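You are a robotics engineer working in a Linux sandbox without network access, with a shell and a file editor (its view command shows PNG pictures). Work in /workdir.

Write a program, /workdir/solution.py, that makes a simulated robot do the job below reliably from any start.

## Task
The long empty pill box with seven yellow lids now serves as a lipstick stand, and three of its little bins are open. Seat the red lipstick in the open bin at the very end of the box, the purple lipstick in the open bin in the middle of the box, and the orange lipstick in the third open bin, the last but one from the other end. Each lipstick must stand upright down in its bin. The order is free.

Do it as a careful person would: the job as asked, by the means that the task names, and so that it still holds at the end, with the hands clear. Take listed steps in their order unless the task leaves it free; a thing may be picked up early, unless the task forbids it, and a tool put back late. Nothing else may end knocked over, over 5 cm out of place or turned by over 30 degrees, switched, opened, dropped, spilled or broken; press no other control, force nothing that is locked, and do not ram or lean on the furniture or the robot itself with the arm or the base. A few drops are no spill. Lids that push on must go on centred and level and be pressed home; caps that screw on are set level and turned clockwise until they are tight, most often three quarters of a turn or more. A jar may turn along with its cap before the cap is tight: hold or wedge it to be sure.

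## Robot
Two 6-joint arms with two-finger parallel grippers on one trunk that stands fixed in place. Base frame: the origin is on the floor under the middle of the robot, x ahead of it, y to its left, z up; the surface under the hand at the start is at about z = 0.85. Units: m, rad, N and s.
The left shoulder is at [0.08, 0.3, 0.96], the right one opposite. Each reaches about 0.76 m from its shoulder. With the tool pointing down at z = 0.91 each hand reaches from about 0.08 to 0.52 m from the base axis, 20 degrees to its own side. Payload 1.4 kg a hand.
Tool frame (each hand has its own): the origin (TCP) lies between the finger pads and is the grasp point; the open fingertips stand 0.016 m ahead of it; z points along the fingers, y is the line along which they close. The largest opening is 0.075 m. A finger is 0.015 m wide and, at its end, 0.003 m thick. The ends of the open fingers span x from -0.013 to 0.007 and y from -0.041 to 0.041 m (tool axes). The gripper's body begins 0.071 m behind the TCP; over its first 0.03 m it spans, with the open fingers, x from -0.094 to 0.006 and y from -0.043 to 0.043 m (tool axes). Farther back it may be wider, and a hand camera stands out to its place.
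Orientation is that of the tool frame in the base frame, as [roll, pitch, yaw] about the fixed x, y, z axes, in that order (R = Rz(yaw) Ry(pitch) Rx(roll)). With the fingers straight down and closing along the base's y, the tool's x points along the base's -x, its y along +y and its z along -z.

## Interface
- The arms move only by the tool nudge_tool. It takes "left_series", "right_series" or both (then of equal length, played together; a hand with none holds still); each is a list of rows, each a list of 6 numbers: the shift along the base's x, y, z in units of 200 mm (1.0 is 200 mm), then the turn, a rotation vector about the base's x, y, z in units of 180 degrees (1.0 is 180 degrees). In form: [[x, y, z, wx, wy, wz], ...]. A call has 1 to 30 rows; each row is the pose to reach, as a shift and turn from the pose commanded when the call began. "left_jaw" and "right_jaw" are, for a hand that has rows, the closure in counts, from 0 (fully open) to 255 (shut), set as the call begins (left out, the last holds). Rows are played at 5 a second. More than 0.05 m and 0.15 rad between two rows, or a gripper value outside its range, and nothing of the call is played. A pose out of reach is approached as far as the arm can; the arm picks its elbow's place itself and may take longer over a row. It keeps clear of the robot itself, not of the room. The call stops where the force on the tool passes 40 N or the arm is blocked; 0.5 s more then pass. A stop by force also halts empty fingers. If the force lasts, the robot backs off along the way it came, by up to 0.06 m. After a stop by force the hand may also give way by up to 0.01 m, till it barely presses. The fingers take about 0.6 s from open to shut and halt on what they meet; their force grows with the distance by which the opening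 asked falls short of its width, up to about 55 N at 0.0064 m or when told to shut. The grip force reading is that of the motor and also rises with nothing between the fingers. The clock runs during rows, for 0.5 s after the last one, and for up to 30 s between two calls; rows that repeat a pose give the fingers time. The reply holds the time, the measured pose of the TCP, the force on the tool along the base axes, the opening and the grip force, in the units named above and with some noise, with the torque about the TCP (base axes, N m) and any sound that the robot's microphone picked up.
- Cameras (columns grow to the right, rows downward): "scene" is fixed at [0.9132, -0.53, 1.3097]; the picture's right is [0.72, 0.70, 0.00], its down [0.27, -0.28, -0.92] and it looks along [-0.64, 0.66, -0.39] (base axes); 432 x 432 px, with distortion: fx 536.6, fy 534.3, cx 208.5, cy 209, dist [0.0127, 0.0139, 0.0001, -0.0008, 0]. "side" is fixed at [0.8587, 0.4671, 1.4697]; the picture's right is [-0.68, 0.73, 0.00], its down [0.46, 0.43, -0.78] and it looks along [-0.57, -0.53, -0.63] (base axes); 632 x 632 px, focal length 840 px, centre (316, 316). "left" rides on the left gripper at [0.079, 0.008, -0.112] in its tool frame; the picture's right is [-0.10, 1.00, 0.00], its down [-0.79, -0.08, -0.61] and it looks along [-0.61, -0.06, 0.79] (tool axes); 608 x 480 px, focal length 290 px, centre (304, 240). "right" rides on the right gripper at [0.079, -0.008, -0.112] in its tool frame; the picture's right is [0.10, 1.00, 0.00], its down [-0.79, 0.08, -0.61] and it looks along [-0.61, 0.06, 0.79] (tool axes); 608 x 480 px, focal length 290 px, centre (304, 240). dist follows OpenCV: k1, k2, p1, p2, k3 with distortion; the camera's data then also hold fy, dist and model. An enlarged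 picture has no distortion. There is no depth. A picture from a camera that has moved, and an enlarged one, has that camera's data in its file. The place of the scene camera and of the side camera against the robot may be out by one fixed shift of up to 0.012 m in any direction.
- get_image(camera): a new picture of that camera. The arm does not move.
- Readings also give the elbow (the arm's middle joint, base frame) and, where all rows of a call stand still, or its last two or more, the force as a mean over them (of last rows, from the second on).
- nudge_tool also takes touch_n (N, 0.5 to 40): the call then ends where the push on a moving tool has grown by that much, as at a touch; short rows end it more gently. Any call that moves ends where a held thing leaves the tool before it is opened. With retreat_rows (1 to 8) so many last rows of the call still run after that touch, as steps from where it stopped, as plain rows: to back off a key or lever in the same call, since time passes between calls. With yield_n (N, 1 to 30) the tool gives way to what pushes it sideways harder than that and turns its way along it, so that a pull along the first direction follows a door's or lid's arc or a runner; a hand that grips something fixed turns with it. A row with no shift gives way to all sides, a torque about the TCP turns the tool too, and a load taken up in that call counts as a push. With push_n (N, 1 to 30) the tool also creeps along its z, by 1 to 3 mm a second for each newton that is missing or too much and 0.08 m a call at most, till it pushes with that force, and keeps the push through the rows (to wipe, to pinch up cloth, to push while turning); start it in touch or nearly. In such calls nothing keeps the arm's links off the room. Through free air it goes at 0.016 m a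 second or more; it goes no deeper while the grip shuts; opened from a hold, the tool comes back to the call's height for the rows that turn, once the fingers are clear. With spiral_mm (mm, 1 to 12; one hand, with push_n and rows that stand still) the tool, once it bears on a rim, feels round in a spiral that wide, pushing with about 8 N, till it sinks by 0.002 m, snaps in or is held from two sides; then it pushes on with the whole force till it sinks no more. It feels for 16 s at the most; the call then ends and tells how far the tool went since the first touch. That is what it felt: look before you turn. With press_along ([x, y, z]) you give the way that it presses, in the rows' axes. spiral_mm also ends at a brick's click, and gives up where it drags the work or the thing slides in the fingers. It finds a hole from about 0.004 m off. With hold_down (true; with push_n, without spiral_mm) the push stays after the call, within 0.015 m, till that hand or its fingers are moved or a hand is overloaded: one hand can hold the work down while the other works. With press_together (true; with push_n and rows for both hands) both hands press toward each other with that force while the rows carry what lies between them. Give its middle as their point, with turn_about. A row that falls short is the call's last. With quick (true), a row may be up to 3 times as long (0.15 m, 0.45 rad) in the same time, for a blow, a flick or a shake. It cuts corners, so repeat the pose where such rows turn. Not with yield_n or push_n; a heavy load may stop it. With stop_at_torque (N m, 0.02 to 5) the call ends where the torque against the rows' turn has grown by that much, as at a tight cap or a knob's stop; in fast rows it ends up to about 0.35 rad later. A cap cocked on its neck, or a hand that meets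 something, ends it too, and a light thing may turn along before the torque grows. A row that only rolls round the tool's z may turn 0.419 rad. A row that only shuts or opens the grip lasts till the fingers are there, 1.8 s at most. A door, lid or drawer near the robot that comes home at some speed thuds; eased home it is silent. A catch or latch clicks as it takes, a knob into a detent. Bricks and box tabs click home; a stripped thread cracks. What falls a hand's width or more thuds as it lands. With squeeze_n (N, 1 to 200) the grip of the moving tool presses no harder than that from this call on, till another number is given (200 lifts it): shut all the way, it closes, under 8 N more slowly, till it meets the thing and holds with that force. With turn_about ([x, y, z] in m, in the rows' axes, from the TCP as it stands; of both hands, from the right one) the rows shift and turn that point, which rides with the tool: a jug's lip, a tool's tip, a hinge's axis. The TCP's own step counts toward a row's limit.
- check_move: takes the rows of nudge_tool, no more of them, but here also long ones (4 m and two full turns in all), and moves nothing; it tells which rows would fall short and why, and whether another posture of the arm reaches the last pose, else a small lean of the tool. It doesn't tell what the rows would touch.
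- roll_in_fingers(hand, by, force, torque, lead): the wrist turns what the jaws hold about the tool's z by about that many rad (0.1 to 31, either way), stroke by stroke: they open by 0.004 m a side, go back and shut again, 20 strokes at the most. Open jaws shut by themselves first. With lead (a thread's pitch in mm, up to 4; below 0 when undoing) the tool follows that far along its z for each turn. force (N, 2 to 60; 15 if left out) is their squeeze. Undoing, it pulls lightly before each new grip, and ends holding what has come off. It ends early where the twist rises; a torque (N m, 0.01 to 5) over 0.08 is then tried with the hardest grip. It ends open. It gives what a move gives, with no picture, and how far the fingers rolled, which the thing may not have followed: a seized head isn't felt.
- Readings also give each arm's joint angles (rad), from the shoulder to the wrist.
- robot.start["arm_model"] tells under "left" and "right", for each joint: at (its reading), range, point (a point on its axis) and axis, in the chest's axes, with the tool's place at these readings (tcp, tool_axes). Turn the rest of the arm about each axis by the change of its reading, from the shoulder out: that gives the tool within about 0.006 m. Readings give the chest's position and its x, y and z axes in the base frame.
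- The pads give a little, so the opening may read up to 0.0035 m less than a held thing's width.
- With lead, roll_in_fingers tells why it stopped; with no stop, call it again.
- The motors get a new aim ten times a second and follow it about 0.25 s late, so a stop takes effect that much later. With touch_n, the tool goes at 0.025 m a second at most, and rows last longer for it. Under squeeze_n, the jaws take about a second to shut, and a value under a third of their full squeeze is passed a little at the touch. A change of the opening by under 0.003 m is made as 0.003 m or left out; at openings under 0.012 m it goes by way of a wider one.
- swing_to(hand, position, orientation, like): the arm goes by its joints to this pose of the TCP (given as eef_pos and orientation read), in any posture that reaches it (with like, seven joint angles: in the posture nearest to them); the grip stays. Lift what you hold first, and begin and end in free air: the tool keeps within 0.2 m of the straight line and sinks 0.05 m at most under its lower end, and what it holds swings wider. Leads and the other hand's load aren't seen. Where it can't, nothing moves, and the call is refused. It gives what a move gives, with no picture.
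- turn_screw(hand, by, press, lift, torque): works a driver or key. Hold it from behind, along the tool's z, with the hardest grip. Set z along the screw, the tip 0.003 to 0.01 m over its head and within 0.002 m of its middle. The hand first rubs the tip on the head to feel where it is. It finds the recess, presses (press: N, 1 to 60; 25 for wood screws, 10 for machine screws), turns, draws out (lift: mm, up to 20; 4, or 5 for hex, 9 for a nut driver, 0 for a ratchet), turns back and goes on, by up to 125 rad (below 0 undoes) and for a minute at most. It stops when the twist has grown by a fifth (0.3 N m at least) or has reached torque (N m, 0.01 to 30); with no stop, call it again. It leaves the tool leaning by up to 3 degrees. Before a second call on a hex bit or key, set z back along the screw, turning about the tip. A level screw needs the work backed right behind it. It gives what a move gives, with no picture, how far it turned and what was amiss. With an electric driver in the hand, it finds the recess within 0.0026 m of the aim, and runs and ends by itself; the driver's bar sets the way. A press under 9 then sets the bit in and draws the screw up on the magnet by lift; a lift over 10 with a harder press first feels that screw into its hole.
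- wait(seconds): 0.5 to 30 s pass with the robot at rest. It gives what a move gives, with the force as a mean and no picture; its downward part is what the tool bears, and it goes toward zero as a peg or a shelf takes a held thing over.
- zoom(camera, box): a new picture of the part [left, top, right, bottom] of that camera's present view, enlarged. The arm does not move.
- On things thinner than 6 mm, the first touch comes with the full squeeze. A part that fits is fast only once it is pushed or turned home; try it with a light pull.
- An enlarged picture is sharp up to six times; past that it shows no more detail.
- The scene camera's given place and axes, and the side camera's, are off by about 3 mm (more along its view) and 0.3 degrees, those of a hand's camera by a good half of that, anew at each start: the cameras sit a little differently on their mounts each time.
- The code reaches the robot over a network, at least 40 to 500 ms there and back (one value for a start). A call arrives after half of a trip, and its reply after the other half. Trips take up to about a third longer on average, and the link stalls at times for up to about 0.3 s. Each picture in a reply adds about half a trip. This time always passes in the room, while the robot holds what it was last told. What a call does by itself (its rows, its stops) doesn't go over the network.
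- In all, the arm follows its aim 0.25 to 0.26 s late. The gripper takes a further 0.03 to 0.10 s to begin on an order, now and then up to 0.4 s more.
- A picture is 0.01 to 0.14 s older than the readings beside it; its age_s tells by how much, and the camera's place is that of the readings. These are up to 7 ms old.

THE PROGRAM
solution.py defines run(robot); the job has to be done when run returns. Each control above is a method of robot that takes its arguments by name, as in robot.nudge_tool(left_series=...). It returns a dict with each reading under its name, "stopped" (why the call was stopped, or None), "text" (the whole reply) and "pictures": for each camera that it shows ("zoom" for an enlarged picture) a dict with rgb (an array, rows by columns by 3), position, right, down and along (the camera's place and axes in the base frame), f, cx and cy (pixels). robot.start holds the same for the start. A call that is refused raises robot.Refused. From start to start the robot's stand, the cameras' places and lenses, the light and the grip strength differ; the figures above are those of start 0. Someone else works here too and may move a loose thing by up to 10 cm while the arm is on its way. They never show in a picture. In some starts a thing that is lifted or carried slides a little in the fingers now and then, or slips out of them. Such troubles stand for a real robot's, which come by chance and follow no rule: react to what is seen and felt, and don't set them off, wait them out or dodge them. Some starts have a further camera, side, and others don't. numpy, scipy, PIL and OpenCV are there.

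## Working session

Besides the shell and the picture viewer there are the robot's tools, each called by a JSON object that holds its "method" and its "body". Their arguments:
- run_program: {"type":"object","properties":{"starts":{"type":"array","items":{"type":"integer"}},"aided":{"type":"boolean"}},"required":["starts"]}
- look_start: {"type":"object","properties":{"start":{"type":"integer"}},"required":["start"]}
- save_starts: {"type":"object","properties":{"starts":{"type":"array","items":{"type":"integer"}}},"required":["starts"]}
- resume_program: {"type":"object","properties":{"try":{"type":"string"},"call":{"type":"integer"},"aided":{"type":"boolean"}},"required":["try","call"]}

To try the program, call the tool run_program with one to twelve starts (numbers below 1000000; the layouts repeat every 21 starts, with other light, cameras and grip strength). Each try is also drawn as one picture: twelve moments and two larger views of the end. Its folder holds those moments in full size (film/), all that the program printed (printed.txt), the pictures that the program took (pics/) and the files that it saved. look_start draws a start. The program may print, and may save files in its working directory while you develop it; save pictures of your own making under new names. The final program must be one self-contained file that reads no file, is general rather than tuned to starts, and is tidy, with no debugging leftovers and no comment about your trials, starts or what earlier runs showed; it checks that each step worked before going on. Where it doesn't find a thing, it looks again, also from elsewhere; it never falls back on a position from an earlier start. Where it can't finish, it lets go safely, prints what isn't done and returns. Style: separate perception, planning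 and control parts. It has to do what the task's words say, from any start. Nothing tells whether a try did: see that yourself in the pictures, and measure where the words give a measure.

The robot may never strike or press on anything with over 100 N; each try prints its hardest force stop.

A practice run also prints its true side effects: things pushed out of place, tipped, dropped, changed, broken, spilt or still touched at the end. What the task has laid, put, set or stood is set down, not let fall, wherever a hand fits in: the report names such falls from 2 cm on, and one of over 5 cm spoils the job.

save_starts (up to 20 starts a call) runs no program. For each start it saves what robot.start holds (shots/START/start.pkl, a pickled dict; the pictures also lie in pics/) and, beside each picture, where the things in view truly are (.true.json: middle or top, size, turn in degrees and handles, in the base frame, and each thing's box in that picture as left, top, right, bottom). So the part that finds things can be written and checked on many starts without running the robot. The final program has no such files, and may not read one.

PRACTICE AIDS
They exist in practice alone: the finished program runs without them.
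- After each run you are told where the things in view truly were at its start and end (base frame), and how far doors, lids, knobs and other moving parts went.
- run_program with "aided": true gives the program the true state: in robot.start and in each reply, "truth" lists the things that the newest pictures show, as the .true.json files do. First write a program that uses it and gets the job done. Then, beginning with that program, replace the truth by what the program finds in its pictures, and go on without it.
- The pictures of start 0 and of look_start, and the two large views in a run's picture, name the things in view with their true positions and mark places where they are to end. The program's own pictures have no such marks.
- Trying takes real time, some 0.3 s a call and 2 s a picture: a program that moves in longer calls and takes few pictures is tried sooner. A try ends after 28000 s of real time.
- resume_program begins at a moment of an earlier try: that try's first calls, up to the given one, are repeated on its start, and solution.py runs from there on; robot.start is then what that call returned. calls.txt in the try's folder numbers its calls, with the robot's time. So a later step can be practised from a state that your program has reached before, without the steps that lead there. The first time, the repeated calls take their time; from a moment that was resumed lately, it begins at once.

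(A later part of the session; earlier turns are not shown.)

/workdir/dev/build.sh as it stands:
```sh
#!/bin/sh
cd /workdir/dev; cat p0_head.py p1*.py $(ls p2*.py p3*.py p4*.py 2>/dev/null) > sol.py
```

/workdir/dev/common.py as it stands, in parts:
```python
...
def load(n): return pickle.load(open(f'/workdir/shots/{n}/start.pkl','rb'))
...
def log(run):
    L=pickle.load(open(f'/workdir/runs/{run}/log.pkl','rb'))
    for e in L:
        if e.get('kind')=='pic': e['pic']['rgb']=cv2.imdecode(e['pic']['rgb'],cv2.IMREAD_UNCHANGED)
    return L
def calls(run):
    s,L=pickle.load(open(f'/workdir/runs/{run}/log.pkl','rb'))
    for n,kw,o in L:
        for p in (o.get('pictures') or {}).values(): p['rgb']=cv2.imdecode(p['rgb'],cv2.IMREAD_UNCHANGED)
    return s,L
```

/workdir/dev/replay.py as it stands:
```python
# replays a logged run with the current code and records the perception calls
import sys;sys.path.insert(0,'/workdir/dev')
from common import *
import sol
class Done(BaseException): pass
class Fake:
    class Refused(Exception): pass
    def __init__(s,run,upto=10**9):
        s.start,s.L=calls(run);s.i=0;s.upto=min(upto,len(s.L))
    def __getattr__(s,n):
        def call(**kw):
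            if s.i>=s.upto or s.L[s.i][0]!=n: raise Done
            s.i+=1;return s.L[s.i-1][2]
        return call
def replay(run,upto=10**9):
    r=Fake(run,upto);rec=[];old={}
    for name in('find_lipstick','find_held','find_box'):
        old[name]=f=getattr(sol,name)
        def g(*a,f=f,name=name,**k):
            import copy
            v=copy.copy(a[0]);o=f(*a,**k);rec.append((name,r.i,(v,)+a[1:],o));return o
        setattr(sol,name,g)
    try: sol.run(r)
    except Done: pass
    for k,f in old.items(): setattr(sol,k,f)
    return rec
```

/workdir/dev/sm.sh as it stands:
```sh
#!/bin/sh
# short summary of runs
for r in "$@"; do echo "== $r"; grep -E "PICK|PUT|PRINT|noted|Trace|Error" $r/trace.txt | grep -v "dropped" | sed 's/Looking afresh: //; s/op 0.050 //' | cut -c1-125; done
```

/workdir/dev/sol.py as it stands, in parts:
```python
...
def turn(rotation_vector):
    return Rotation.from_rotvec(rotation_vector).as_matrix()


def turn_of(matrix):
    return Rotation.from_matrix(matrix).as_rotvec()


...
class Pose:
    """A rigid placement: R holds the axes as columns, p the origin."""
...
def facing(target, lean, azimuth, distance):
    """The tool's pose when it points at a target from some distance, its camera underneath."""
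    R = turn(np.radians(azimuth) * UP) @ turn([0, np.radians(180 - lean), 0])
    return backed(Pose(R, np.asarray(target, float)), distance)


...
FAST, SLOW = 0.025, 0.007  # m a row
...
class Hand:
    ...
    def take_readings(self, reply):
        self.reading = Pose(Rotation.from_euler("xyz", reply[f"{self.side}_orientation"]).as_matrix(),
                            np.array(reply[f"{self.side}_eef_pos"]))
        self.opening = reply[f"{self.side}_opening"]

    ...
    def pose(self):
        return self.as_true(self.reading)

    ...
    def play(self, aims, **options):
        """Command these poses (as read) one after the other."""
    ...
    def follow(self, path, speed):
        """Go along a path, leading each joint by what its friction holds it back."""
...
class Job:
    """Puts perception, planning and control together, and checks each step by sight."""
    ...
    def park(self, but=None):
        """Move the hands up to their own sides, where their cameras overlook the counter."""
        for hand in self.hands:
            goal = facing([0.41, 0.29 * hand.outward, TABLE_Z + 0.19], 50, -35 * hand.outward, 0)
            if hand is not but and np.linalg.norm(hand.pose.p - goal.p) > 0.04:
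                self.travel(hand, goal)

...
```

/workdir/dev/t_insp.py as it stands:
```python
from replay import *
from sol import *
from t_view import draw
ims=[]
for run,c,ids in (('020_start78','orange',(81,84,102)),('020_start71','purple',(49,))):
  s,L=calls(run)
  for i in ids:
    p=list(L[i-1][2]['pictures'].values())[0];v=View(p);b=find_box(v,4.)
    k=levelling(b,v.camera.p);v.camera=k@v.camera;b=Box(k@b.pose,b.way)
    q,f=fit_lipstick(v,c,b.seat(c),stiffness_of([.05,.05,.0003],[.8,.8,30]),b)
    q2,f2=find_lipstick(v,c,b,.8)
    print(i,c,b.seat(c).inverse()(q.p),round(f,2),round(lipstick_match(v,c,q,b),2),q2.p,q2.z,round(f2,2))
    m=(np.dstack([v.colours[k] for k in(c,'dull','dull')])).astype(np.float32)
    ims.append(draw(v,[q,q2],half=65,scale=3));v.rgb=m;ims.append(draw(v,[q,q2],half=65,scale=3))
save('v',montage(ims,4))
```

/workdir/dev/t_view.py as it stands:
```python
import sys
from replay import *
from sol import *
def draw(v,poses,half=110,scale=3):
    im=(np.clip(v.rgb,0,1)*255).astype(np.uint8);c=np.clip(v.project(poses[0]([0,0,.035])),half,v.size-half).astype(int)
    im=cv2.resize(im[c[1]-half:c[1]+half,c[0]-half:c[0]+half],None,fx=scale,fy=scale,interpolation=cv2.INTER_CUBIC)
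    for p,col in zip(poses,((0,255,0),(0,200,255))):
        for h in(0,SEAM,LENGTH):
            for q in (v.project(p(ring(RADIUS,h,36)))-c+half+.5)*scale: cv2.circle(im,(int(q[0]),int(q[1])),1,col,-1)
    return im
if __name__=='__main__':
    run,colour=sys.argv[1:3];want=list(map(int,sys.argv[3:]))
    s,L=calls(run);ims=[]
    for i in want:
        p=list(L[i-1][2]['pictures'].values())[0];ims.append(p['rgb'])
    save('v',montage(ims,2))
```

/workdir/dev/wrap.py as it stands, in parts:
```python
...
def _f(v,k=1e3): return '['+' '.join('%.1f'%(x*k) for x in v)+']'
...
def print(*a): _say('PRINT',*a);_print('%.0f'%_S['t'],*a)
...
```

```bash
cd /workdir/dev; python t_insp.py; for s in 71 72 74; do ./sm.sh ../runs/021_start$s; done; grep -n -B6 -A6 STOPPED ../runs/021_start71/trace.txt | cut -c1-150
```

```text
81 orange [ 0.0037 -0.0007 -0.0001] 0.85 1.0 [ 0.6342 -0.0642  0.8529] [ 0.0012 -0.0009  1.    ] 0.81
84 orange [ 0.0028  0.001  -0.0001] 0.97 1.0 [ 0.6363 -0.0642  0.8529] [-0.0021  0.0027  1.    ] 0.96
102 orange [ 0.0029 -0.0007 -0.0001] 0.81 0.93 [ 0.6331 -0.0651  0.8529] [0.003  0.0024 1.    ] 0.79
49 purple [ 0.0011 -0.0014 -0.    ] 0.81 1.0 [0.5875 0.0011 0.853 ] [0.0056 0.0112 0.9999] 0.82
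== ../runs/021_start71
  11.7 #6   noted red [479.1 118.7 850.0] [-0.0 -0.0 1.0]
  11.7 #6   noted purple [478.8 -1.7 850.0] [-0.0 0.0 1.0]
  11.7 #6   noted orange [478.6 -122.1 850.0] [-0.0 0.0 1.0]
  11.7 #6 PICK red left lean 45 th 45 az -10 at [479.1 118.7 850.0] ax [-0.0 -0.0 1.0] sc 3.49
  36.1 #16 PUT red left lean 45 th 45 az -2 at [583.3 99.5 853.0] ax [0.0 -0.0 1.0] sc 3.48
  51.0 #24 PRINT LEAN red -30
  56.9 #27 PRINT the red lipstick does not show where it was set down
  64.6 #33   noted red [508.2 162.6 860.4] [0.2 1.0 0.0]
  64.6 #33 PICK red left lean -65 th 27 az -80 at [508.2 162.6 860.4] ax [0.2 1.0 0.0] op 0.034 sc 0.81
  95.7 #48 PUT red left lean -65 th 25 az 1 at [514.1 178.7 860.4] ax [-1.0 0.0 0.0] sc 3.45
 121.8 #62 PICK purple left lean 50 th 50 az -20 at [482.4 5.7 850.0] ax [-0.0 0.0 1.0] sc 3.46
 145.0 #75 PUT purple left lean 49 th 49 az -11 at [573.2 25.0 853.0] ax [-0.0 0.0 1.0] sc 3.47
 159.8 #85 PRINT stopped in row 14 (left hand): the force on the tool passed its limit at 41 N (the readings are from after t
 193.3 #106   noted purple [479.0 -1.1 860.4] [-0.9 0.4 0.0]
 193.3 #106 PICK purple right lean 55 th 35 az -23 at [479.0 -1.1 860.4] ax [-0.9 0.4 0.0] sc 1.55
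 223.2 #117 PUT purple right lean 54 th 54 az 10 at [541.9 45.2 853.0] ax [-0.0 0.0 1.0] sc 3.43
 244.7 #128 PRINT LEAN purple 0
 251.4 #131 PICK orange right lean 35 th 35 az 10 at [469.2 -100.8 850.0] ax [-0.0 -0.0 1.0] sc 3.46
 273.5 #140 PRINT stopped in row 9 (right hand): the held thing left the tool; the commanded pose is now the measured one
 279.1 #146   noted orange [477.5 -127.4 860.4] [-0.6 -0.8 0.0]
 279.1 #146 PICK orange None
 279.1 #146 PRINT there is no way to take the orange lipstick
 279.1 #150   noted orange [477.9 -127.6 860.4] [-0.6 -0.8 -0.0]
 279.1 #150 PRINT believed seated after let_go: []
 297.5 #155 PRINT not seen seated: red, purple, orange
 303.2 #160   noted red [513.1 168.7 860.4] [-1.0 -0.0 -0.0]
 303.2 #160   noted purple [487.4 -4.3 883.4] [1.0 0.0 0.0]
 303.2 #160   noted orange [478.0 -127.6 860.4] [-0.6 -0.8 -0.0]
 303.2 #160 PRINT survey seated: []
 303.2 #160 PRINT Not seated: red, purple, orange.
== ../runs/021_start72
  11.6 #6   noted red [478.8 174.6 850.0] [-0.0 -0.0 1.0]
  11.6 #6   noted purple [478.5 54.1 850.0] [0.0 -0.0 1.0]
  11.6 #6   noted orange [478.5 -67.6 850.0] [-0.0 -0.0 1.0]
  11.6 #6 PICK red left lean 45 th 45 az -10 at [478.8 174.6 850.0] ax [-0.0 -0.0 1.0] sc 3.49
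  32.2 #16 PUT red left lean 46 th 46 az 1 at [581.9 146.4 853.0] ax [-0.0 -0.0 1.0] sc 3.48
  45.7 #24 PRINT LEAN red -30
  52.3 #27 PICK purple left lean 45 th 45 az -20 at [480.0 53.1 850.0] ax [-0.0 0.0 1.0] sc 3.46
  76.5 #39 PUT purple left lean 45 th 45 az 2 at [578.6 52.4 853.0] ax [-0.0 -0.0 1.0] sc 3.45
  89.8 #47 PRINT LEAN purple 0
  95.6 #50 PICK orange right lean 35 th 35 az 20 at [481.1 -68.7 850.0] ax [-0.0 -0.0 1.0] sc 3.45
 121.1 #61 PUT orange right lean 40 th 40 az 22 at [571.9 -2.5 853.0] ax [-0.0 -0.0 1.0] sc 3.26
 135.0 #72 PRINT LEAN orange 180
 140.7 #75 PRINT the orange lipstick does not show where it was set down
 147.5 #81   noted orange [577.4 2.2 861.9] [-0.8 -0.3 0.5]
 147.5 #81 PICK orange left lean 55 th 49 az -47 at [577.4 2.2 861.9] ax [-0.8 -0.3 0.5] sc 2.78
 174.9 #94 PUT orange left lean 53 th 53 az -10 at [568.1 -6.0 853.0] ax [-0.0 0.0 1.0] sc 3.45
 195.0 #105 PRINT believed seated after let_go: ['purple', 'orange']
 207.0 #110 PRINT not seen seated: red
 219.6 #118   noted red [580.6 158.6 859.9] [-0.8 -0.3 0.5]
 219.6 #118   noted purple [560.1 61.4 853.0] [-0.0 0.0 1.0]
 219.6 #118   noted orange [566.3 -2.2 853.0] [-0.0 0.0 1.0]
 219.6 #118 PRINT survey seated: ['purple', 'orange']
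 219.6 #118 PRINT Not seated: red.
== ../runs/021_start74
  11.8 #6   noted red [472.8 118.5 850.0] [0.0 -0.0 1.0]
  11.8 #6   noted purple [472.9 -2.7 850.0] [-0.0 0.0 1.0]
  11.8 #6   noted orange [473.5 -123.3 850.0] [-0.0 0.0 1.0]
  11.8 #6 PICK red left lean 45 th 45 az -10 at [472.8 118.5 850.0] ax [0.0 -0.0 1.0] sc 3.48
  36.8 #16 PUT red left lean 45 th 45 az 1 at [576.7 96.6 853.0] ax [-0.0 -0.0 1.0] sc 3.47
  56.0 #31 PRINT LEAN red -30
  62.0 #34 PRINT the red lipstick does not show where it was set down
  70.2 #40   noted red [513.6 105.2 858.0] [0.7 -0.5 0.5]
  70.2 #40 PICK red left lean 115 th 52 az -33 at [513.6 105.2 858.0] ax [0.7 -0.5 0.5] sc 2.68
  92.9 #50 PUT red left lean 115 th 25 az -89 at [437.8 153.5 860.4] ax [-0.0 -1.0 0.0] sc 2.17
 114.6 #63 PICK purple right lean 50 th 50 az 20 at [473.1 -2.3 850.0] ax [-0.0 0.0 1.0] sc 3.45
 148.3 #80 PUT purple right lean 49 th 49 az 10 at [574.7 1.8 853.0] ax [0.0 0.0 1.0] sc 3.39
 163.2 #90 PRINT LEAN purple 0
 164.7 #91 PRINT a pose is out of reach
 178.8 #99   noted purple [559.1 -9.3 859.7] [0.5 -0.1 0.9]
 178.8 #99 PICK purple right lean 60 th 41 az 43 at [559.1 -9.3 859.7] ax [0.5 -0.1 0.9] op 0.034 sc 1.67
 205.6 #112 PRINT the purple lipstick has moved
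 214.6 #118   noted purple [562.7 6.5 860.7] [0.5 -0.5 0.7]
 214.6 #118 PICK orange right lean 35 th 35 az 10 at [472.7 -120.3 850.0] ax [0.0 -0.0 1.0] sc 3.46
 251.6 #141 PRINT the fingers do not get round the orange lipstick
 260.0 #147   noted orange [470.2 -126.5 850.0] [0.0 -0.0 1.0]
 260.0 #147 PICK orange right lean 35 th 35 az 10 at [470.2 -126.5 850.0] ax [0.0 -0.0 1.0] sc 3.46
 301.8 #173 PRINT the fingers do not get round the orange lipstick
 309.8 #179   noted orange [471.5 -124.3 850.0] [-0.0 0.0 1.0]
 309.8 #179 PRINT believed seated after let_go: []
 324.9 #184 PRINT not seen seated: red, purple, orange
 337.3 #191   noted red [437.7 151.4 860.4] [0.0 -1.0 0.0]
 337.3 #191   noted purple [562.0 5.5 861.9] [0.5 -0.5 0.6]
 337.3 #191   noted orange [470.5 -127.0 850.0] [-0.0 0.0 1.0]
 337.3 #191 PRINT survey seated: []
 337.3 #191 PRINT Not seated: red, purple, orange.
156- 154.9 #82   nudge [-0.0 -0.0 -4.7] at [565.8 28.9 936.6]
157- 155.9 #83   relax [565.7 29.0 936.7]
158- 155.9 #83 sunk [565.7 29.0 936.7] to 934.7
159- 155.9 #84   box ('[571.6 24.7 849.6]', '[0.1 0.1 -0.3]', '0.94')
160- 155.9 #84   error left [-2.7 2.8 6.7] [-1.1 -3.0 1.6]
161- 155.9 #84   held purple ('[574.2 26.3 855.3]', '[1.1 -0.5 57.3]', 'slid', '[0.2 0.1 0.1]', '0.6')
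162: 159.8 #85 STOPPED stopped in row 14 (left hand): the force on the tool passed its limit at 41 N (the readings are from after the stop); the comma
163- 159.8 #85 PRINT stopped in row 14 (left hand): the force on the tool passed its limit at 41 N (the readings are from after the stop); the command
164- 159.8 #85 CLEAR_HANDS
165- 163.4 #86   follow left to [554.9 35.9 950.0] miss [11.5 -7.7 -5.9] [1.0 3.1 -0.0] op 20.2
166- 168.9 #87   follow left to [482.4 5.7 946.0] miss [2.3 -3.3 -2.9] [-0.7 -0.0 -0.3] op 20.2
167- 171.2 #88   follow left to [480.0 9.0 912.0] miss [3.1 -2.3 -3.7] [-0.5 -0.2 0.2] op 20.2
168- 172.3 #89   nudge [-0.0 -0.0 -5.0] at [476.6 11.8 910.5]
--
242- 259.6 #134   lip orange ('[481.1 -107.9 848.4]', '[0.6 0.8 57.3]', '1.00')
243- 263.1 #135   follow right to [456.3 -111.6 937.3] miss [0.6 -0.2 1.0] [-0.6 -0.1 0.3] op 49.9
244- 263.1 #136   lip orange ('[479.5 -107.0 848.3]', '[1.5 0.9 57.3]', '1.00')
245- 265.9 #137   follow right to [480.8 -106.2 900.2] miss [0.3 -0.4 0.4] [-0.6 -0.4 0.2] op 49.9
246- 265.9 #138   lip orange ('[477.9 -106.4 849.3]', '[0.1 0.8 57.3]', '0.97')
247- 270.2 #139 shut 0.0196
248: 273.5 #140 STOPPED stopped in row 9 (right hand): the held thing left the tool; the commanded pose is now the measured one
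249- 273.5 #140 PRINT stopped in row 9 (right hand): the held thing left the tool; the commanded pose is now the measured one
250- 273.5 #140 CLEAR_HANDS
251- 274.8 #141   follow right to [483.8 -104.7 950.0] miss [-0.4 0.1 -0.4] [0.0 -0.1 0.0] op 0.0
252- 279.1 #142   follow right to [410.0 -290.0 1040.0] miss [-0.2 0.1 -3.1] [-0.0 0.3 -0.1] op 0.0
253- 279.1 #142 SURVEY
254- 279.1 #143   box ('[539.8 22.1 843.1]', '[0.0 0.0 0.3]', '0.90')
```

```bash
cd /workdir/dev; awk '$1>214 && $1<303' ../runs/021_start74/trace.txt | cut -c1-140
```

```text
 214.6 #114   follow right to [410.0 -290.0 1040.0] miss [7.0 4.3 17.8] [0.5 0.1 0.3] op 35.5
 214.6 #114 SURVEY
 214.6 #115   box ('[569.7 -0.4 843.2]', '[0.1 0.1 -2.5]', '0.87')
 214.6 #115   lip purple ('[556.2 1.8 860.4]', '[-2.1 -57.3 0.0]', '0.56')
 214.6 #116   box ('[576.6 6.0 844.0]', '[0.1 0.1 -2.6]', '0.94')
 214.6 #116   lip purple ('[564.0 7.5 858.9]', '[31.7 -30.4 36.8]', '0.92')
 214.6 #117   box ('[568.2 -9.3 852.9]', '[-1.4 0.0 -2.4]', '0.89')
 214.6 #117   error left [-13.2 -5.3 4.1] [0.6 -3.6 -0.5]
 214.6 #117   lip purple ('[561.7 7.6 861.1]', '[30.4 -31.4 37.0]', '0.89')
 214.6 #118   box ('[569.7 -3.8 844.0]', '[-1.3 -0.2 -2.9]', '0.84')
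 214.6 #118   error right [-7.3 -6.1 -6.8] [-0.3 1.4 0.7]
 214.6 #118   lip purple ('[578.3 15.6 859.7]', '[11.4 -41.6 37.7]', '0.90')
 214.6 #118   noted purple [562.7 6.5 860.7] [0.5 -0.5 0.7]
 214.6 #118 PICK orange right lean 35 th 35 az 10 at [472.7 -120.3 850.0] ax [0.0 -0.0 1.0] op 0.050 sc 3.46
 223.2 #120   follow right to [416.2 -130.3 983.9] miss [3.9 1.9 21.5] [0.4 -0.3 0.2] op 49.6
 223.2 #121   box ('[573.9 9.7 849.8]', '[1.7 0.2 -2.2]', '0.89')
 223.2 #121   error right [-7.3 -6.1 -3.1] [-2.0 1.2 0.6]
 223.2 #121   lip red None
 223.2 #121   lip purple ('[564.9 11.1 860.7]', '[33.4 -27.8 37.4]', '0.63')
 223.2 #121   lip orange ('[475.8 -120.4 848.7]', '[2.6 1.1 57.2]', '1.00')
 226.6 #122   follow right to [452.7 -123.9 937.5] miss [6.0 4.5 21.2] [0.2 -0.5 0.2] op 49.6
 228.5 #123   follow right to [452.7 -123.9 937.5] miss [7.7 3.1 25.2] [0.2 -0.8 -0.2] op 49.6
 229.6 #124   relax [439.1 -130.8 894.8]
 229.6 #125   lip orange ('[477.8 -121.6 848.6]', '[2.9 1.1 57.2]', '0.99')
 232.5 #126   follow right to [480.4 -120.7 900.5] miss [6.6 3.1 20.9] [-0.0 -0.3 0.1] op 49.6
 234.4 #127   follow right to [480.4 -120.7 900.5] miss [6.8 4.2 21.4] [0.2 -0.2 0.0] op 49.6
 235.5 #128   relax [471.0 -126.3 868.7]
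 235.5 #129   lip orange ('[482.1 -120.4 847.0]', '[-1.3 -0.2 57.3]', '0.74')
 238.0 #130   follow right to [480.9 -120.5 898.9] miss [8.0 2.0 17.5] [-0.2 0.2 -0.2] op 49.6
 239.7 #131   follow right to [480.9 -120.5 898.9] miss [6.3 5.4 22.0] [0.0 -0.0 0.2] op 49.6
 240.8 #132   relax [471.9 -126.9 868.7]
 240.8 #133   lip orange ('[481.9 -120.8 847.0]', '[-1.3 0.2 57.3]', '0.73')
 243.3 #134   follow right to [480.8 -120.5 899.0] miss [8.5 2.2 21.1] [0.1 -0.1 -0.4] op 49.6
 245.2 #135   follow right to [480.8 -120.5 899.0] miss [6.0 3.7 21.6] [-0.1 -0.3 0.2] op 49.6
 246.3 #136   relax [474.0 -125.0 868.6]
 246.3 #137   lip orange ('[481.7 -120.9 846.9]', '[-1.1 0.2 57.3]', '0.72')
 248.8 #138   follow right to [480.7 -120.7 898.9] miss [6.0 3.6 17.3] [0.0 0.7 -0.1] op 49.6
 250.5 #139   follow right to [480.7 -120.7 898.9] miss [7.8 3.4 21.1] [-0.0 0.0 -0.2] op 49.6
 251.6 #140   relax [470.9 -125.9 868.8]
 251.6 #141   lip orange ('[481.7 -120.8 847.4]', '[-1.7 0.0 57.3]', '0.74')
 251.6 #141 PRINT the fingers do not get round the orange lipstick
 251.6 #141 CLEAR_HANDS
 255.6 #142   follow right to [470.9 -125.9 950.0] miss [8.4 3.7 20.9] [0.2 -0.4 -0.0] op 49.6
 260.0 #143   follow right to [410.0 -290.0 1040.0] miss [6.6 2.5 19.1] [0.1 0.0 0.1] op 49.6
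 260.0 #143 SURVEY
 260.0 #144   box ('[569.8 -0.3 843.3]', '[0.2 0.1 -2.5]', '0.87')
 260.0 #144   lip orange ('[468.2 -127.7 850.0]', '[-0.0 0.0 57.3]', '0.98')
 260.0 #145   box ('[576.7 6.1 843.9]', '[0.1 0.1 -2.6]', '0.94')
 260.0 #145   lip orange ('[470.2 -126.5 850.0]', '[-0.2 0.1 57.3]', '0.96')
 260.0 #146   box ('[569.2 0.3 850.7]', '[0.1 0.1 -2.3]', '0.89')
 260.0 #146   error left [-12.2 -4.9 2.3] [0.4 -3.7 -0.6]
 260.0 #146   lip orange ('[470.6 -124.1 850.0]', '[-0.5 -0.2 57.3]', '0.95')
 260.0 #147   box ('[571.7 -4.1 844.9]', '[-1.5 -0.4 -2.3]', '0.82')
 260.0 #147   error right [-8.9 -6.4 -4.8] [-0.5 1.5 0.5]
 260.0 #147   lip orange ('[471.3 -125.7 849.9]', '[0.2 0.2 57.3]', '0.98')
 260.0 #147   noted orange [470.2 -126.5 850.0] [0.0 -0.0 1.0]
 260.0 #147 PICK orange right lean 35 th 35 az 10 at [470.2 -126.5 850.0] ax [0.0 -0.0 1.0] op 0.050 sc 3.46
 267.9 #149   follow right to [413.8 -136.5 983.9] miss [5.9 4.1 23.5] [0.2 -0.4 0.1] op 49.6
 267.9 #150   box ('[571.8 8.3 851.4]', '[1.5 0.6 -2.4]', '0.89')
 267.9 #150   error right [-8.9 -6.4 -3.9] [-2.0 1.0 0.5]
 267.9 #150   lip red None
 267.9 #150   lip purple ('[601.6 26.1 855.4]', '[2.8 -43.0 37.8]', '0.67')
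 267.9 #150   lip orange ('[474.5 -120.8 848.5]', '[1.0 0.4 57.3]', '1.00')
 271.2 #151   follow right to [450.0 -124.9 937.4] miss [5.5 5.2 22.4] [0.5 -0.2 0.2] op 49.6
 273.1 #152   follow right to [450.0 -124.9 937.4] miss [6.1 2.7 21.1] [-0.0 -0.4 -0.1] op 49.6
 275.0 #153   follow right to [450.0 -124.9 937.4] miss [6.6 3.6 24.1] [0.3 -0.4 0.2] op 49.6
 276.1 #154   relax [439.1 -131.2 895.8]
 276.1 #155   lip orange ('[475.7 -121.7 848.2]', '[2.7 1.1 57.2]', '0.97')
 278.8 #156   follow right to [478.1 -120.7 900.1] miss [5.9 3.3 20.6] [0.2 -0.2 0.1] op 49.6
 280.7 #157   follow right to [478.1 -120.7 900.1] miss [6.2 5.0 21.1] [0.2 -0.3 0.1] op 49.6
 281.8 #158   relax [469.0 -128.3 867.8]
 281.8 #159   lip orange ('[473.5 -123.2 849.6]', '[0.9 0.6 57.3]', '0.70')
 284.2 #160   follow right to [474.3 -122.7 901.6] miss [7.9 4.5 22.3] [0.2 0.1 -0.0] op 49.6
 286.1 #161   follow right to [474.3 -122.7 901.6] miss [7.6 3.1 19.9] [-0.1 0.0 0.0] op 49.6
 288.0 #162   follow right to [474.3 -122.7 901.6] miss [7.0 2.6 19.0] [-0.2 -0.1 -0.2] op 49.6
 289.8 #163   follow right to [474.3 -122.7 901.6] miss [5.7 3.2 19.2] [0.3 0.1 0.2] op 49.6
 290.9 #164   relax [464.8 -128.8 868.1]
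 290.9 #165   lip orange ('[480.2 -119.9 846.7]', '[-1.2 0.5 57.3]', '0.74')
 293.3 #166   follow right to [479.1 -119.5 898.6] miss [7.6 2.5 20.0] [-0.1 -0.5 -0.1] op 49.6
 295.2 #167   follow right to [479.1 -119.5 898.6] miss [6.6 3.9 20.3] [0.2 -0.3 0.1] op 49.6
 296.3 #168   relax [469.7 -125.4 867.6]
 296.3 #169   lip orange ('[473.5 -122.9 849.6]', '[1.0 0.7 57.3]', '0.71')
 298.8 #170   follow right to [474.4 -122.3 901.6] miss [6.7 2.5 21.1] [0.1 -0.2 -0.1] op 49.6
 300.7 #171   follow right to [474.4 -122.3 901.6] miss [6.6 3.7 20.2] [-0.0 -0.2 -0.1] op 49.6
 301.8 #172   relax [464.1 -127.4 867.9]
 301.8 #173   lip orange ('[480.1 -121.2 846.6]', '[-1.2 0.4 57.3]', '0.74')
 301.8 #173 PRINT the fingers do not get round the orange lipstick
 301.8 #173 CLEAR_HANDS
```

```bash
cd /workdir/dev; awk '$1>160 && $1<215' ../runs/021_start74/trace.txt | grep -v -E "box|lip" | cut -c1-140; python - <<'E'
from common import *
s,L=calls('021_start74')
for i in (89,90,91,92,93):
    n,kw,o=L[i-1]
    print(i,n,{k:(v if not isinstance(v,list) else (len(v),np.round(v[-1],4))) for k,v in kw.items()})
    print(o['text'][:700]); print(o['stopped']);print()
E
grep -l "out of reach" ../runs/*/trace.txt
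```

```text
 160.2 #88   relax [578.2 -3.8 911.7]
 160.2 #88 sunk [578.2 -3.8 911.7] to 909.6
 160.2 #89   error right [-6.7 -5.7 -7.9] [-2.2 1.0 0.6]
 160.2 #89   held purple ('[576.0 -2.5 855.8]', '[-0.0 0.2 57.3]', 'slid', '[-0.3 0.3 -0.2]', '0.4')
 163.2 #90   follow right to [597.8 -3.2 908.9] miss [10.1 6.6 -11.7] [-6.4 11.6 0.5] op 19.3
 163.2 #90 PRINT LEAN purple 0
 163.2 #90 LET_GO
 164.7 #91 PRINT a pose is out of reach
 164.7 #91 CLEAR_HANDS
 166.8 #92   follow right to [583.3 -11.5 950.0] miss [29.5 16.7 -8.5] [-0.3 0.5 0.1] op 50.4
 172.1 #93   follow right to [410.0 -290.0 1040.0] miss [4.8 4.2 18.3] [0.4 0.5 -0.1] op 50.4
 172.1 #93 SURVEY
 172.1 #96   error left [-8.8 -3.4 1.4] [0.4 -3.9 -1.0]
 172.1 #97   error right [-10.1 -4.1 -6.8] [-0.4 1.0 0.2]
 178.8 #98   follow left to [404.3 36.7 984.3] miss [0.1 2.2 -0.4] [0.2 0.3 -0.0] op 50.4
 178.8 #99   error left [-15.2 -9.7 -0.4] [-0.8 -3.6 -0.3]
 178.8 #99   noted purple [559.1 -9.3 859.7] [0.5 -0.1 0.9]
 178.8 #99 PICK purple right lean 60 th 41 az 43 at [559.1 -9.3 859.7] ax [0.5 -0.1 0.9] op 0.034 sc 1.67
 185.5 #100   follow left to [410.0 290.0 1040.0] miss [-0.1 -0.9 -1.1] [-0.0 0.5 -0.1] op 50.4
 192.5 #102   follow right to [535.1 -60.5 981.0] miss [6.4 5.2 20.9] [0.0 -0.1 -0.2] op 35.5
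 192.5 #103   error right [-10.1 -4.1 -6.8] [-1.6 1.2 0.2]
 195.8 #104   follow right to [562.5 -29.2 938.0] miss [7.5 3.9 19.6] [0.3 0.1 0.3] op 35.5
 197.8 #105   follow right to [562.5 -29.2 938.0] miss [5.6 3.9 18.3] [0.0 0.1 0.1] op 35.5
 199.4 #106   follow right to [562.5 -29.2 938.0] miss [5.7 2.4 19.2] [-0.0 0.2 0.1] op 35.5
 200.6 #107   relax [553.3 -34.7 896.7]
 203.2 #109   follow right to [585.0 -11.5 904.0] miss [0.3 0.2 6.3] [-1.2 2.3 -0.4] op 35.5
 204.5 #110   follow right to [585.0 -11.5 904.0] miss [-0.1 0.3 10.8] [-0.7 1.8 0.0] op 35.5
 205.6 #111   relax [589.6 -10.1 889.5]
 205.6 #112 CLEAR_HANDS
 209.1 #113   follow right to [589.6 -10.1 950.0] miss [7.5 2.8 23.4] [0.2 -0.7 -0.2] op 35.5
 214.6 #114   follow right to [410.0 -290.0 1040.0] miss [7.0 4.3 17.8] [0.5 0.1 0.3] op 35.5
 214.6 #114 SURVEY
 214.6 #117   error left [-13.2 -5.3 4.1] [0.6 -3.6 -0.5]
 214.6 #118   error right [-7.3 -6.1 -6.8] [-0.3 1.4 0.7]
 214.6 #118   noted purple [562.7 6.5 860.7] [0.5 -0.5 0.7]
 214.6 #118 PICK orange right lean 35 th 35 az 10 at [472.7 -120.3 850.0] ax [0.0 -0.0 1.0] op 0.050 sc 3.46
89 get_image {'camera': 'right'}
taken
None

90 nudge_tool {'right_series': (9, array([-0.0114, -0.0604, -0.076 ,  0.0272,  0.1137,  0.009 ]))}
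time: 163.2
left_eef_pos: [0.4198, 0.2963, 1.0442]
left_orientation: [-3.107, 0.829, 2.571]
left_force: [1.1, 0.6, 1.2]
left_wrist_torque: [0.04, 0.05, 0.02]
left_opening: 0.0504
left_grasp_force: 0.0
left_joint angles: [-0.178, -0.099, 0.0, 1.812, 0.777, 1.016, -0.572]
left_elbow: [0.0541, 0.2991, 1.2231]
right_eef_pos: [0.5944, -0.0041, 0.9285]
right_orientation: [2.909, 0.6, -3.101]
right_force: [-7.0, -4.0, -0.2]
right_wrist_torque: [0.01, -0.05, -0.02]
right_opening: 0.0193
right_grasp_force: 12.9
right_joint angles: [0.489, 1.143, 0.0, 0.356, 1.004, 1.602, 0.367]
right_elbow: [0.29, -0.1781, 1.0689]
right joints allow a turn about the tool's z of: [1.571, 0.0]
chest position: [-0.0, 0.
None

91 nudge_tool {'right_series': (5, array([0., 0., 0., 0., 0., 0.])), 'right_jaw': 85}
time: 164.7
left_eef_pos: [0.4198, 0.2963, 1.0442]
left_orientation: [-3.107, 0.829, 2.571]
left_force: [1.8, -0.2, 1.0]
left_mean force: [1.62, 0.45, 1.09]
left_wrist_torque: [0.04, 0.05, -0.02]
left_opening: 0.0504
left_grasp_force: 0.0
left_joint angles: [-0.178, -0.099, 0.0, 1.813, 0.777, 1.016, -0.572]
left_elbow: [0.0541, 0.2991, 1.2231]
right_eef_pos: [0.59, -0.0058, 0.9265]
right_orientation: [2.922, 0.581, -3.094]
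right_force: [-1.9, -1.7, -0.5]
right_mean force: [-3.23, -1.76, 0.07]
right_wrist_torque: [0.04, -0.05, 0.0]
right_opening: 0.0504
right_grasp_force: 0.1
right_joint angles: [0.49, 1.155, 0.0, 0.332, 1.038, 1.604, 0.367]
right_elbow: [0.291, -0.177, 1.0669]
right hand out
None

92 nudge_tool {'right_series': (7, array([-0.1272, -0.0678,  0.3127,  0.0012, -0.0024,  0.0001]))}
time: 166.8
left_eef_pos: [0.4198, 0.2963, 1.0441]
left_orientation: [-3.107, 0.829, 2.571]
left_force: [2.0, 0.0, 1.2]
left_wrist_torque: [0.06, 0.06, 0.01]
left_opening: 0.0504
left_grasp_force: 0.0
left_joint angles: [-0.178, -0.101, 0.0, 1.813, 0.777, 1.016, -0.572]
left_elbow: [0.0541, 0.2991, 1.2231]
right_eef_pos: [0.5605, -0.0225, 0.9664]
right_orientation: [2.916, 0.59, -3.1]
right_force: [7.4, 4.4, 2.8]
right_wrist_torque: [0.01, -0.05, -0.04]
right_opening: 0.0504
right_grasp_force: 0.2
right_joint angles: [0.489, 0.845, 0.0, 0.766, 0.904, 1.602, 0.367]
right_elbow: [0.252, -0.1981, 1.1351]
right joints allow a turn about the tool's z of: [1.571, -2.443]
chest position: [-0.0, 0.0
None

93 nudge_tool {'right_series': (23, array([-0.7409, -1.3276,  0.3156, -0.0132, -0.1174,  0.1266]))}
time: 172.1
left_eef_pos: [0.4198, 0.2963, 1.0441]
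left_orientation: [-3.107, 0.829, 2.571]
left_force: [1.5, 1.1, 0.9]
left_mean force: [1.43, 0.39, 0.78]
left_wrist_torque: [0.03, 0.05, 0.01]
left_opening: 0.0504
left_grasp_force: 0.0
left_joint angles: [-0.178, -0.101, 0.0, 1.813, 0.777, 1.016, -0.572]
left_elbow: [0.0541, 0.2991, 1.2231]
right_eef_pos: [0.4119, -0.2885, 1.0296]
right_orientation: [3.122, 0.911, -2.555]
right_force: [3.9, 0.6, 0.9]
right_mean force: [3.47, 0.27, 1.49]
right_wrist_torque: [-0.02, 0.01, -0.04]
right_opening: 0.0504
right_grasp_force: 0.1
right_joint angles: [-0.182, -0.194, 0.0, 1.997, 0.602, 0.972, -0.541]
right_elbow: [0.0301, -0.294, 1.219]
right joints 
None

../runs/011_start46/trace.txt
../runs/021_start74/trace.txt
```

```bash
cd /workdir/dev; python - <<'E'
import pickle,glob,re,collections
C=collections.Counter();ex={}
for f in sorted(glob.glob('../runs/*/log.pkl')):
    try:
        d=pickle.load(open(f,'rb'))
        if not isinstance(d,tuple): continue
        s,L=d
    except Exception as e: continue
    for i,(n,kw,o) in enumerate(L):
        if n!='nudge_tool': continue
        t=o['text'].split('time:')[0]
        k=re.sub(r'[-\d.]+','N',t)[:420]
        C[k]+=1;ex.setdefault(k,(f,i+1))
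for k,v in C.most_common(): print(v,repr(k),ex[k])
E
```

```text
6558 '' ('../runs/006_start25/log.pkl', 1)
```

```bash
cd /workdir/dev; python - <<'E'
import pickle,glob,re,collections
C=collections.Counter();ex={}
for f in sorted(glob.glob('../runs/*/log.pkl')):
    try:
        d=pickle.load(open(f,'rb'))
        if not isinstance(d,tuple): continue
        s,L=d
    except Exception as e: continue
    for i,(n,kw,o) in enumerate(L):
        if n!='nudge_tool': continue
        for t in o['text'].split('\n'):
            if re.match(r'(time|left_|right_|chest)',t): continue
            k=re.sub(r'-?\d[\d.]*','N',t)[:600]
            C[k]+=1;ex.setdefault(k,(f[8:-8],i+1,t))
for k,v in C.most_common(): print(v,ex[k])
from common import *
s,L=calls('021_start74');print(L[90][2]['text'][-900:]);print(L[90][2].keys())
E
```

```text
3448 ('006_start25', 1, "left joints allow a turn about the tool's z of: [1.396, -2.967]")
3110 ('006_start25', 2, "right joints allow a turn about the tool's z of: [2.967, -1.396]")
206 ('008_start35', 354, 'stops so far: 1, the hardest at 40 N')
94 ('008_start25', 1, 'left hand out of reach, approached as far as the arm can: row 7 (row 7: joint 4 at its end (1 is at the shoulder); short by 0.011 m and 0.0 rad)')
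64 ('008_start25', 2, 'right hand out of reach, approached as far as the arm can: row 7 (row 7: joint 4 at its end (1 is at the shoulder); short by 0.009 m and 0.0 rad)')
13 ('008_start35', 282, "left hand out of reach, approached as far as the arm can: row 14 (row 14: the arm would meet the robot's body; short by 0.014 m and 0.017 rad)")
11 ('008_start35', 263, 'left hand out of reach, approached as far as the arm can: row 6 (row 6: the arm would meet the other arm; short by 0.005 m and 0.07 rad)')
9 ('008_start35', 228, "left hand out of reach, approached as far as the arm can: row 5 (row 5: the arm can't take that pose from this posture; short by 0.008 m and 0.052 rad)")
8 ('009_start35', 21, 'stopped in row 12 (left hand): the held thing left the tool; the commanded pose is now the measured one')
6 ('008_start35', 265, 'left hand out of reach, approached as far as the arm can: row 2 (row 2: the arm is stretched; short by 0.023 m and 0.122 rad)')
4 ('016_start56', 44, 'stopped in row 15 (right hand): the held thing left the tool; the commanded pose is now the measured one')
2 ('008_start35', 354, 'stopped in row 3 (left hand): the force on the tool passed its limit at 40 N (the readings are from after the stop); the commanded pose is now the measured one')
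1 ('011_start46', 47, 'stopped in row 2 (right hand): the force on the tool passed its limit at 40 N (the readings are from after the stop); the commanded pose is now the measured one')
1 ('021_start74', 91, "right hand out of reach, approached as far as the arm can: row 1 (row 1: the arm can't take that pose from this posture; short by 0.0 m and 0.052 rad)")
e: [1.8, -0.2, 1.0]
left_mean force: [1.62, 0.45, 1.09]
left_wrist_torque: [0.04, 0.05, -0.02]
left_opening: 0.0504
left_grasp_force: 0.0
left_joint angles: [-0.178, -0.099, 0.0, 1.813, 0.777, 1.016, -0.572]
left_elbow: [0.0541, 0.2991, 1.2231]
right_eef_pos: [0.59, -0.0058, 0.9265]
right_orientation: [2.922, 0.581, -3.094]
right_force: [-1.9, -1.7, -0.5]
right_mean force: [-3.23, -1.76, 0.07]
right_wrist_torque: [0.04, -0.05, 0.0]
right_opening: 0.0504
right_grasp_force: 0.1
right_joint angles: [0.49, 1.155, 0.0, 0.332, 1.038, 1.604, 0.367]
right_elbow: [0.291, -0.177, 1.0669]
right hand out of reach, approached as far as the arm can: row 1 (row 1: the arm can't take that pose from this posture; short by 0.0 m and 0.052 rad)
right joints allow a turn about the tool's z of: [1.571, -0.175]
chest position: [-0.0, 0.0, 0.9603]
chest axes: [[1.0, 0.0, 0.0], [0.0, 1.0, 0.0], [0.0, 0.0, 1.0]]
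dict_keys(['stopped', 'text', 'time', 'left_eef_pos', 'left_orientation', 'left_force', 'left_mean force', 'left_wrist_torque', 'left_opening', 'left_grasp_force', 'left_joint angles', 'left_elbow', 'right_eef_pos', 'right_orientation', 'right_force', 'right_mean force', 'right_wrist_torque', 'right_opening', 'right_grasp_force', 'right_joint angles', 'right_elbow', 'right hand out of reach, approached as far as the arm can', "right joints allow a turn about the tool's z of", 'chest position', 'chest axes', 'pictures'])
```

```bash
cd /workdir/dev; cat > t_cmd.py <<'E'
import sys,re
from common import *
from sol import *
def rd(o,side): return Pose(Rotation.from_euler('xyz',o[side+'_orientation']).as_matrix(),np.array(o[side+'_eef_pos']))
run,lo,hi=sys.argv[1],int(sys.argv[2]),int(sys.argv[3])
s,L=pickle.load(open(f'/workdir/runs/{run}/log.pkl','rb'))
cmd={k:rd(s,k) for k in('left','right')}
for i,(n,kw,o) in enumerate(L,1):
    if n!='nudge_tool': continue
    for side in cmd:
        if side+'_series' in kw:
            r=np.array(kw[side+'_series'][-1]);c=cmd[side]
            cmd[side]=Pose(turn(r[3:]*np.pi)@c.R,c.p+r[:3]*.2);m=rd(o,side)
            t=[x[x.find('can:')+4:] for x in o['text'].split('\n') if 'out of reach' in x]
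            if lo<=i<=hi: print(i,side,len(kw[side+'_series']),'cmd-read',np.round((cmd[side].p-m.p)*1e3,1),np.round(turn_of(cmd[side].R@m.R.T)*57.3,1),o['stopped'] and 'STOP',t)
            if o['stopped']: cmd[side]=m
E
python t_cmd.py 021_start74 85 105; python t_cmd.py 011_start46 40 62
```

```text
85 right 7 cmd-read [ 0.5 -1.4 -9.4] [-0.4  0.4  0.1] None []
86 right 2 cmd-read [ 1.5 -0.4 -7.8] [-0.3  0.2 -0. ] None []
87 right 2 cmd-read [ 0.9 -1.  -8.4] [-0.4  0.3 -0. ] None []
88 right 2 cmd-read [ 0.5  0.  -0.2] [ 0.  -0.1 -0.1] None []
90 right 9 cmd-read [-11.3  -6.1 -23.5] [-1.7  4.2  0.2] None []
91 right 5 cmd-read [ -6.9  -4.4 -21.5] [-1.   3.1  0.2] None [" row 1 (row 1: the arm can't take that pose from this posture; short by 0.0 m and 0.052 rad)"]
92 right 7 cmd-read [-2.8 -1.2  1.1] [-1.1  3.2  0.4] None []
93 right 23 cmd-read [-2.4 -0.7  1.1] [-1.8  1.7 -0.3] None []
98 left 19 cmd-read [ 3.2 -1.4  0.3] [-0.2 -0.3  0.2] None []
100 left 19 cmd-read [-3.2 -0.9  1.6] [-0.1  0.1 -0.3] None []
101 right 5 cmd-read [-1.6 -0.6  1.1] [-1.9  2.1 -0.3] None []
102 right 19 cmd-read [-0.1  2.4 -3.1] [-1.8  3.1  0.1] None []
104 right 10 cmd-read [ 0.6  1.1 -4.8] [-1.5  3.3  0.6] None []
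105 right 6 cmd-read [-1.2  0.3 -5.6] [-1.3  3.4  0.8] None []
40 right 7 cmd-read [ 1.9  1.3 13.6] [ 1.  -1.2 -0.2] None []
42 right 22 cmd-read [ 2.8 -2.7  1.3] [ 0.1 -0.4 -0.7] None []
44 right 2 cmd-read [ 4.   1.1 13.9] [ 1.7 -1.6 -0.1] None []
45 right 2 cmd-read [ 3.1  2.4 21.3] [ 2.2 -2.3 -0.1] None []
46 right 2 cmd-read [ 6.3  5.4 36.5] [ 3.1 -4.3 -0.2] None []
47 right 2 cmd-read [ 9.4  5.1 54.6] [ 4.  -6.3 -0.3] STOP []
48 right 5 cmd-read [-23. -15. -50.] [-5.5  8.5  0.3] None []
49 right 22 cmd-read [1.5 4.  9.8] [ 1.1 -1.5  0.9] None []
50 right 2 cmd-read [1.5 3.9 8.3] [ 0.9 -1.2  0.8] None []
51 right 2 cmd-read [1.1 3.4 5.2] [ 0.7 -0.9  0.9] None []
52 right 2 cmd-read [0.9 3.2 1.8] [ 0.6 -0.7  0.9] None []
53 right 2 cmd-read [1.5 3.6 1. ] [ 0.5 -0.6  0.8] None []
54 right 2 cmd-read [ 2.4  4.  -0. ] [ 0.4 -0.5  0.8] None []
55 right 2 cmd-read [ 2.5  4.  -2.2] [ 0.3 -0.4  0.8] None []
56 right 2 cmd-read [1.5 1.8 2.2] [ 0.5 -0.4  0.2] None []
57 right 5 cmd-read [1.7 1.7 2.3] [ 0.4 -0.4  0.1] None []
58 right 15 cmd-read [-1.3 -0.5  4.5] [ 0.4 -0.3 -0.2] None []
59 right 19 cmd-read [-1.1  0.5  3. ] [ 1.  -0.3  0.3] None []
```

```bash
cd /workdir/dev; cat mk.sh; cat > x_sync.py <<'E'

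def _w(s):
    s.park()
    for h in s.hands:
        o=h.outward
        for far in ([0.95,0.3*o,1.05],[0.75,0.1*o,1.0],[0.10,0.3*o,1.05]):
            def probe(tag):
                out=[]
                for g in (facing([0.48,0.12*o,1.0],45,-10*o,0),facing([0.5,0.1*o,0.97],45,-10*o,0),facing([0.41,0.29*o,1.04],50,-35*o,0)):
                    h.follow([g],FAST);out.append(_f(g.p-h.pose.p)+_f(turn_of(g.R@h.pose.R.T),57.3))
                print(h.side,tag,*out)
            if far[0]>0.9: probe('before')
            try: h.play([Pose(h.aim.R,np.array(far))]*2);print('reached')
            except Mishap as m: print(m)
            r=s.robot.wait(seconds=0.5);q0=r[h.side+'_joint angles'];p0=r[h.side+'_eef_pos'];t0=r['time']
            try:
                r=s.robot.swing_to(hand=h.side,position=list(p0),orientation=list(r[h.side+'_orientation']),like=list(q0))
                h.aim=h.reading;h.take_readings(r)
                print('swung',r['stopped'],'%.1f s'%(r['time']-t0),_f(np.array(r[h.side+'_eef_pos'])-p0),_f(np.array(r[h.side+'_joint angles'])-q0),[x for x in r['text'].split('\n') if not x.startswith(('time','left_','right_','chest'))])
            except s.robot.Refused as e: print('refused',e)
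            probe('after')
Job.work=_w
E
./mk.sh x_sync.py
```

```text
#!/bin/sh
cd /workdir/dev; ./build.sh; cat sol.py wrap.py $1 > /workdir/solution.py; python -m py_compile /workdir/solution.py && wc -l sol.py
1379 sol.py
```

{"method": "run_program", "body": {"starts": [71]}}

```text
start 71: the program ran to its end; ended at 95 s after 44 calls; force stops 0; side effects: none; picture: runs/022_start71/film.png
truly, at the start (base frame, m): red lipstick middle [0.48, 0.12, 0.882], turned -90.0 degrees; monday cell of the morning pill box top [0.58, 0.095, 0.853], turned -90.0 degrees; purple lipstick middle [0.48, 0.0, 0.882], turned -90.0 degrees; thursday cell of the morning pill box top [0.58, 0.0, 0.853], turned -90.0 degrees; orange lipstick middle [0.48, -0.12, 0.882], turned -90.0 degrees; saturday cell of the morning pill box top [0.58, -0.063, 0.853], turned -90.0 degrees; lipstick cap middle [0.48, -0.12, 0.899], turned -90.0 degrees; lipstick cap middle [0.48, 0.12, 0.899], turned -90.0 degrees; oils drawer middle [0.571, 0.314, 0.716], slid to 0.0 (shut 0.0, open 0.312); sunday lid of the morning pill box middle [0.577, -0.095, 0.872], turned to -0.0 degrees (shut 0.0, open 115.0); battery drawer middle [0.571, -0.164, 0.716], slid to 0.0 (shut 0.0, open 0.312); rechargeable battery middle [0.672, -0.259, 0.857], turned 80.0 degrees; rechargeable battery middle [0.688, -0.291, 0.857], turned -70.0 degrees; rechargeable battery middle [0.672, -0.199, 0.857], turned -82.0 degrees; monday lid of the morning pill box middle [0.611, 0.095, 0.892], turned to 115.0 degrees (shut 0.0, open 115.0); tuesday lid of the morning pill box middle [0.577, 0.064, 0.872], turned to -0.0 degrees (shut 0.0, open 115.0)
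truly, at the end (base frame, m): red lipstick middle [0.48, 0.12, 0.882], turned -90.0 degrees; monday cell of the morning pill box top [0.58, 0.095, 0.853], turned -90.0 degrees; purple lipstick middle [0.48, 0.0, 0.882], turned -90.0 degrees; thursday cell of the morning pill box top [0.58, 0.0, 0.853], turned -90.0 degrees; orange lipstick middle [0.48, -0.12, 0.882], turned -90.0 degrees; saturday cell of the morning pill box top [0.58, -0.063, 0.853], turned -90.0 degrees; lipstick cap middle [0.48, -0.12, 0.899], turned -90.0 degrees; lipstick cap middle [0.48, 0.12, 0.899], turned -90.0 degrees; sunday lid of the morning pill box middle [0.577, -0.095, 0.872], turned to -0.0 degrees (shut 0.0, open 115.0); rechargeable battery middle [0.672, -0.259, 0.857], turned 80.0 degrees; cuticle pusher middle [0.655, 0.298, 0.854], turned -86.0 degrees; lipstick cap middle [0.48, 0.0, 0.899], turned -90.0 degrees; rechargeable battery middle [0.672, -0.199, 0.857], turned -82.0 degrees; monday lid of the morning pill box middle [0.611, 0.095, 0.892], turned to 115.0 degrees (shut 0.0, open 115.0); rechargeable battery middle [0.688, -0.291, 0.857], turned -70.0 degrees; saturday lid of the morning pill box middle [0.611, -0.063, 0.892], turned to 115.0 degrees (shut 0.0, open 115.0)
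truly, parts that move: oils drawer slides from 0 (shut) to 312 (open) mm: 0 at the start, 0 to 0 on the way, 0 at the end; sunday lid of the morning pill box turns from 0 (shut) to 115 (open) degrees: -0 at the start, -0 to -0 on the way, -0 at the end; battery drawer slides from 0 (shut) to 312 (open) mm: 0 at the start, 0 to 0 on the way, 0 at the end; monday lid of the morning pill box turns from 0 (shut) to 115 (open) degrees: 115 at the start, 115 to 115 on the way, 115 at the end; tuesday lid of the morning pill box turns from 0 (shut) to 115 (open) degrees: -0 at the start, -0 to -0 on the way, -0 at the end; saturday lid of the morning pill box turns from 0 (shut) to 115 (open) degrees: 115 at the start, 115 to 115 on the way, 115 at the end; wednesday lid of the morning pill box turns from 0 (shut) to 115 (open) degrees: -0 at the start, -0 to -0 on the way, -0 at the end; thursday lid of the morning pill box turns from 0 (shut) to 115 (open) degrees: 115 at the start, 115 to 115 on the way, 115 at the end
19 left before [0.6 1.0 0.4][-0.0 0.2 0.2] [0.3 0.1 0.1][-0.1 0.2 -0.1] [1.1 -1.4 -2.5][-0.2 0.7 -0.0]
21 a pose is out of reach
23 swung None 0.8 s [-0.2 0.6 -5.8] [-2.0 -41.0 0.0 98.0 -49.0 0.0 0.0] []
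30 left after [5.4 -3.5 22.6][-0.4 -2.2 0.1] [-3.0 0.6 9.6][0.7 -0.5 -0.0] [-2.3 -0.9 6.5][-0.2 -0.1 -0.1]
32 a pose is out of reach
34 swung None 0.9 s [0.7 0.0 4.8] [0.0 -16.0 0.0 19.0 -16.0 0.0 -2.0] []
42 left after [1.6 1.7 7.2][0.1 -0.4 0.1] [0.3 1.6 6.4][-0.1 -0.8 0.0] [0.3 0.2 4.0][-0.4 -0.1 -0.1]
43 a pose is out of reach
45 swung None 0.8 s [-0.1 0.3 -0.3] [5.0 -3.0 0.0 0.0 -5.0 5.0 2.0] []
53 left after [-2.9 -2.9 -0.8][-1.5 0.6 0.2] [-2.6 -1.5 -2.0][-0.9 0.8 0.7] [-3.0 -3.4 -2.8][-1.2 1.6 0.1]
60 right before [-0.1 -1.6 -0.2][-0.3 0.3 -0.2] [0.3 -1.4 -0.9][-0.1 0.2 0.0] [0.7 0.7 -1.3][-0.1 0.4 0.2]
62 a pose is out of reach
64 swung None 0.9 s [-3.2 -0.9 -31.7] [-2.0 37.0 0.0 22.0 25.0 0.0 0.0] []
72 right after [4.1 1.2 -9.6][0.6 -0.2 -0.1] [-4.6 -0.8 -10.7][0.1 1.6 0.1] [0.6 -0.6 -7.3][0.3 0.9 0.1]
74 a pose is out of reach
76 swung None 1.0 s [-9.1 -2.1 -58.7] [0.0 58.0 0.0 50.0 39.0 0.0 -2.0] []
83 right after [5.4 1.8 -2.1][1.2 -0.7 -0.3] [-6.0 -3.9 -20.5][-0.5 2.3 -0.2] [0.8 0.2 -9.1][-0.2 0.9 0.1]
85 a pose is out of reach
87 swung None 0.9 s [0.7 0.6 0.6] [8.0 -1.0 0.0 0.0 -10.0 1.0 16.0] []
95 right after [-1.5 -0.8 -2.7][0.6 0.4 -0.3] [-2.1 -0.7 -1.3][0.7 0.9 0.0] [-0.6 0.0 -2.1][0.6 0.8 0.2]
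95 Not seated: red, purple, orange.
```

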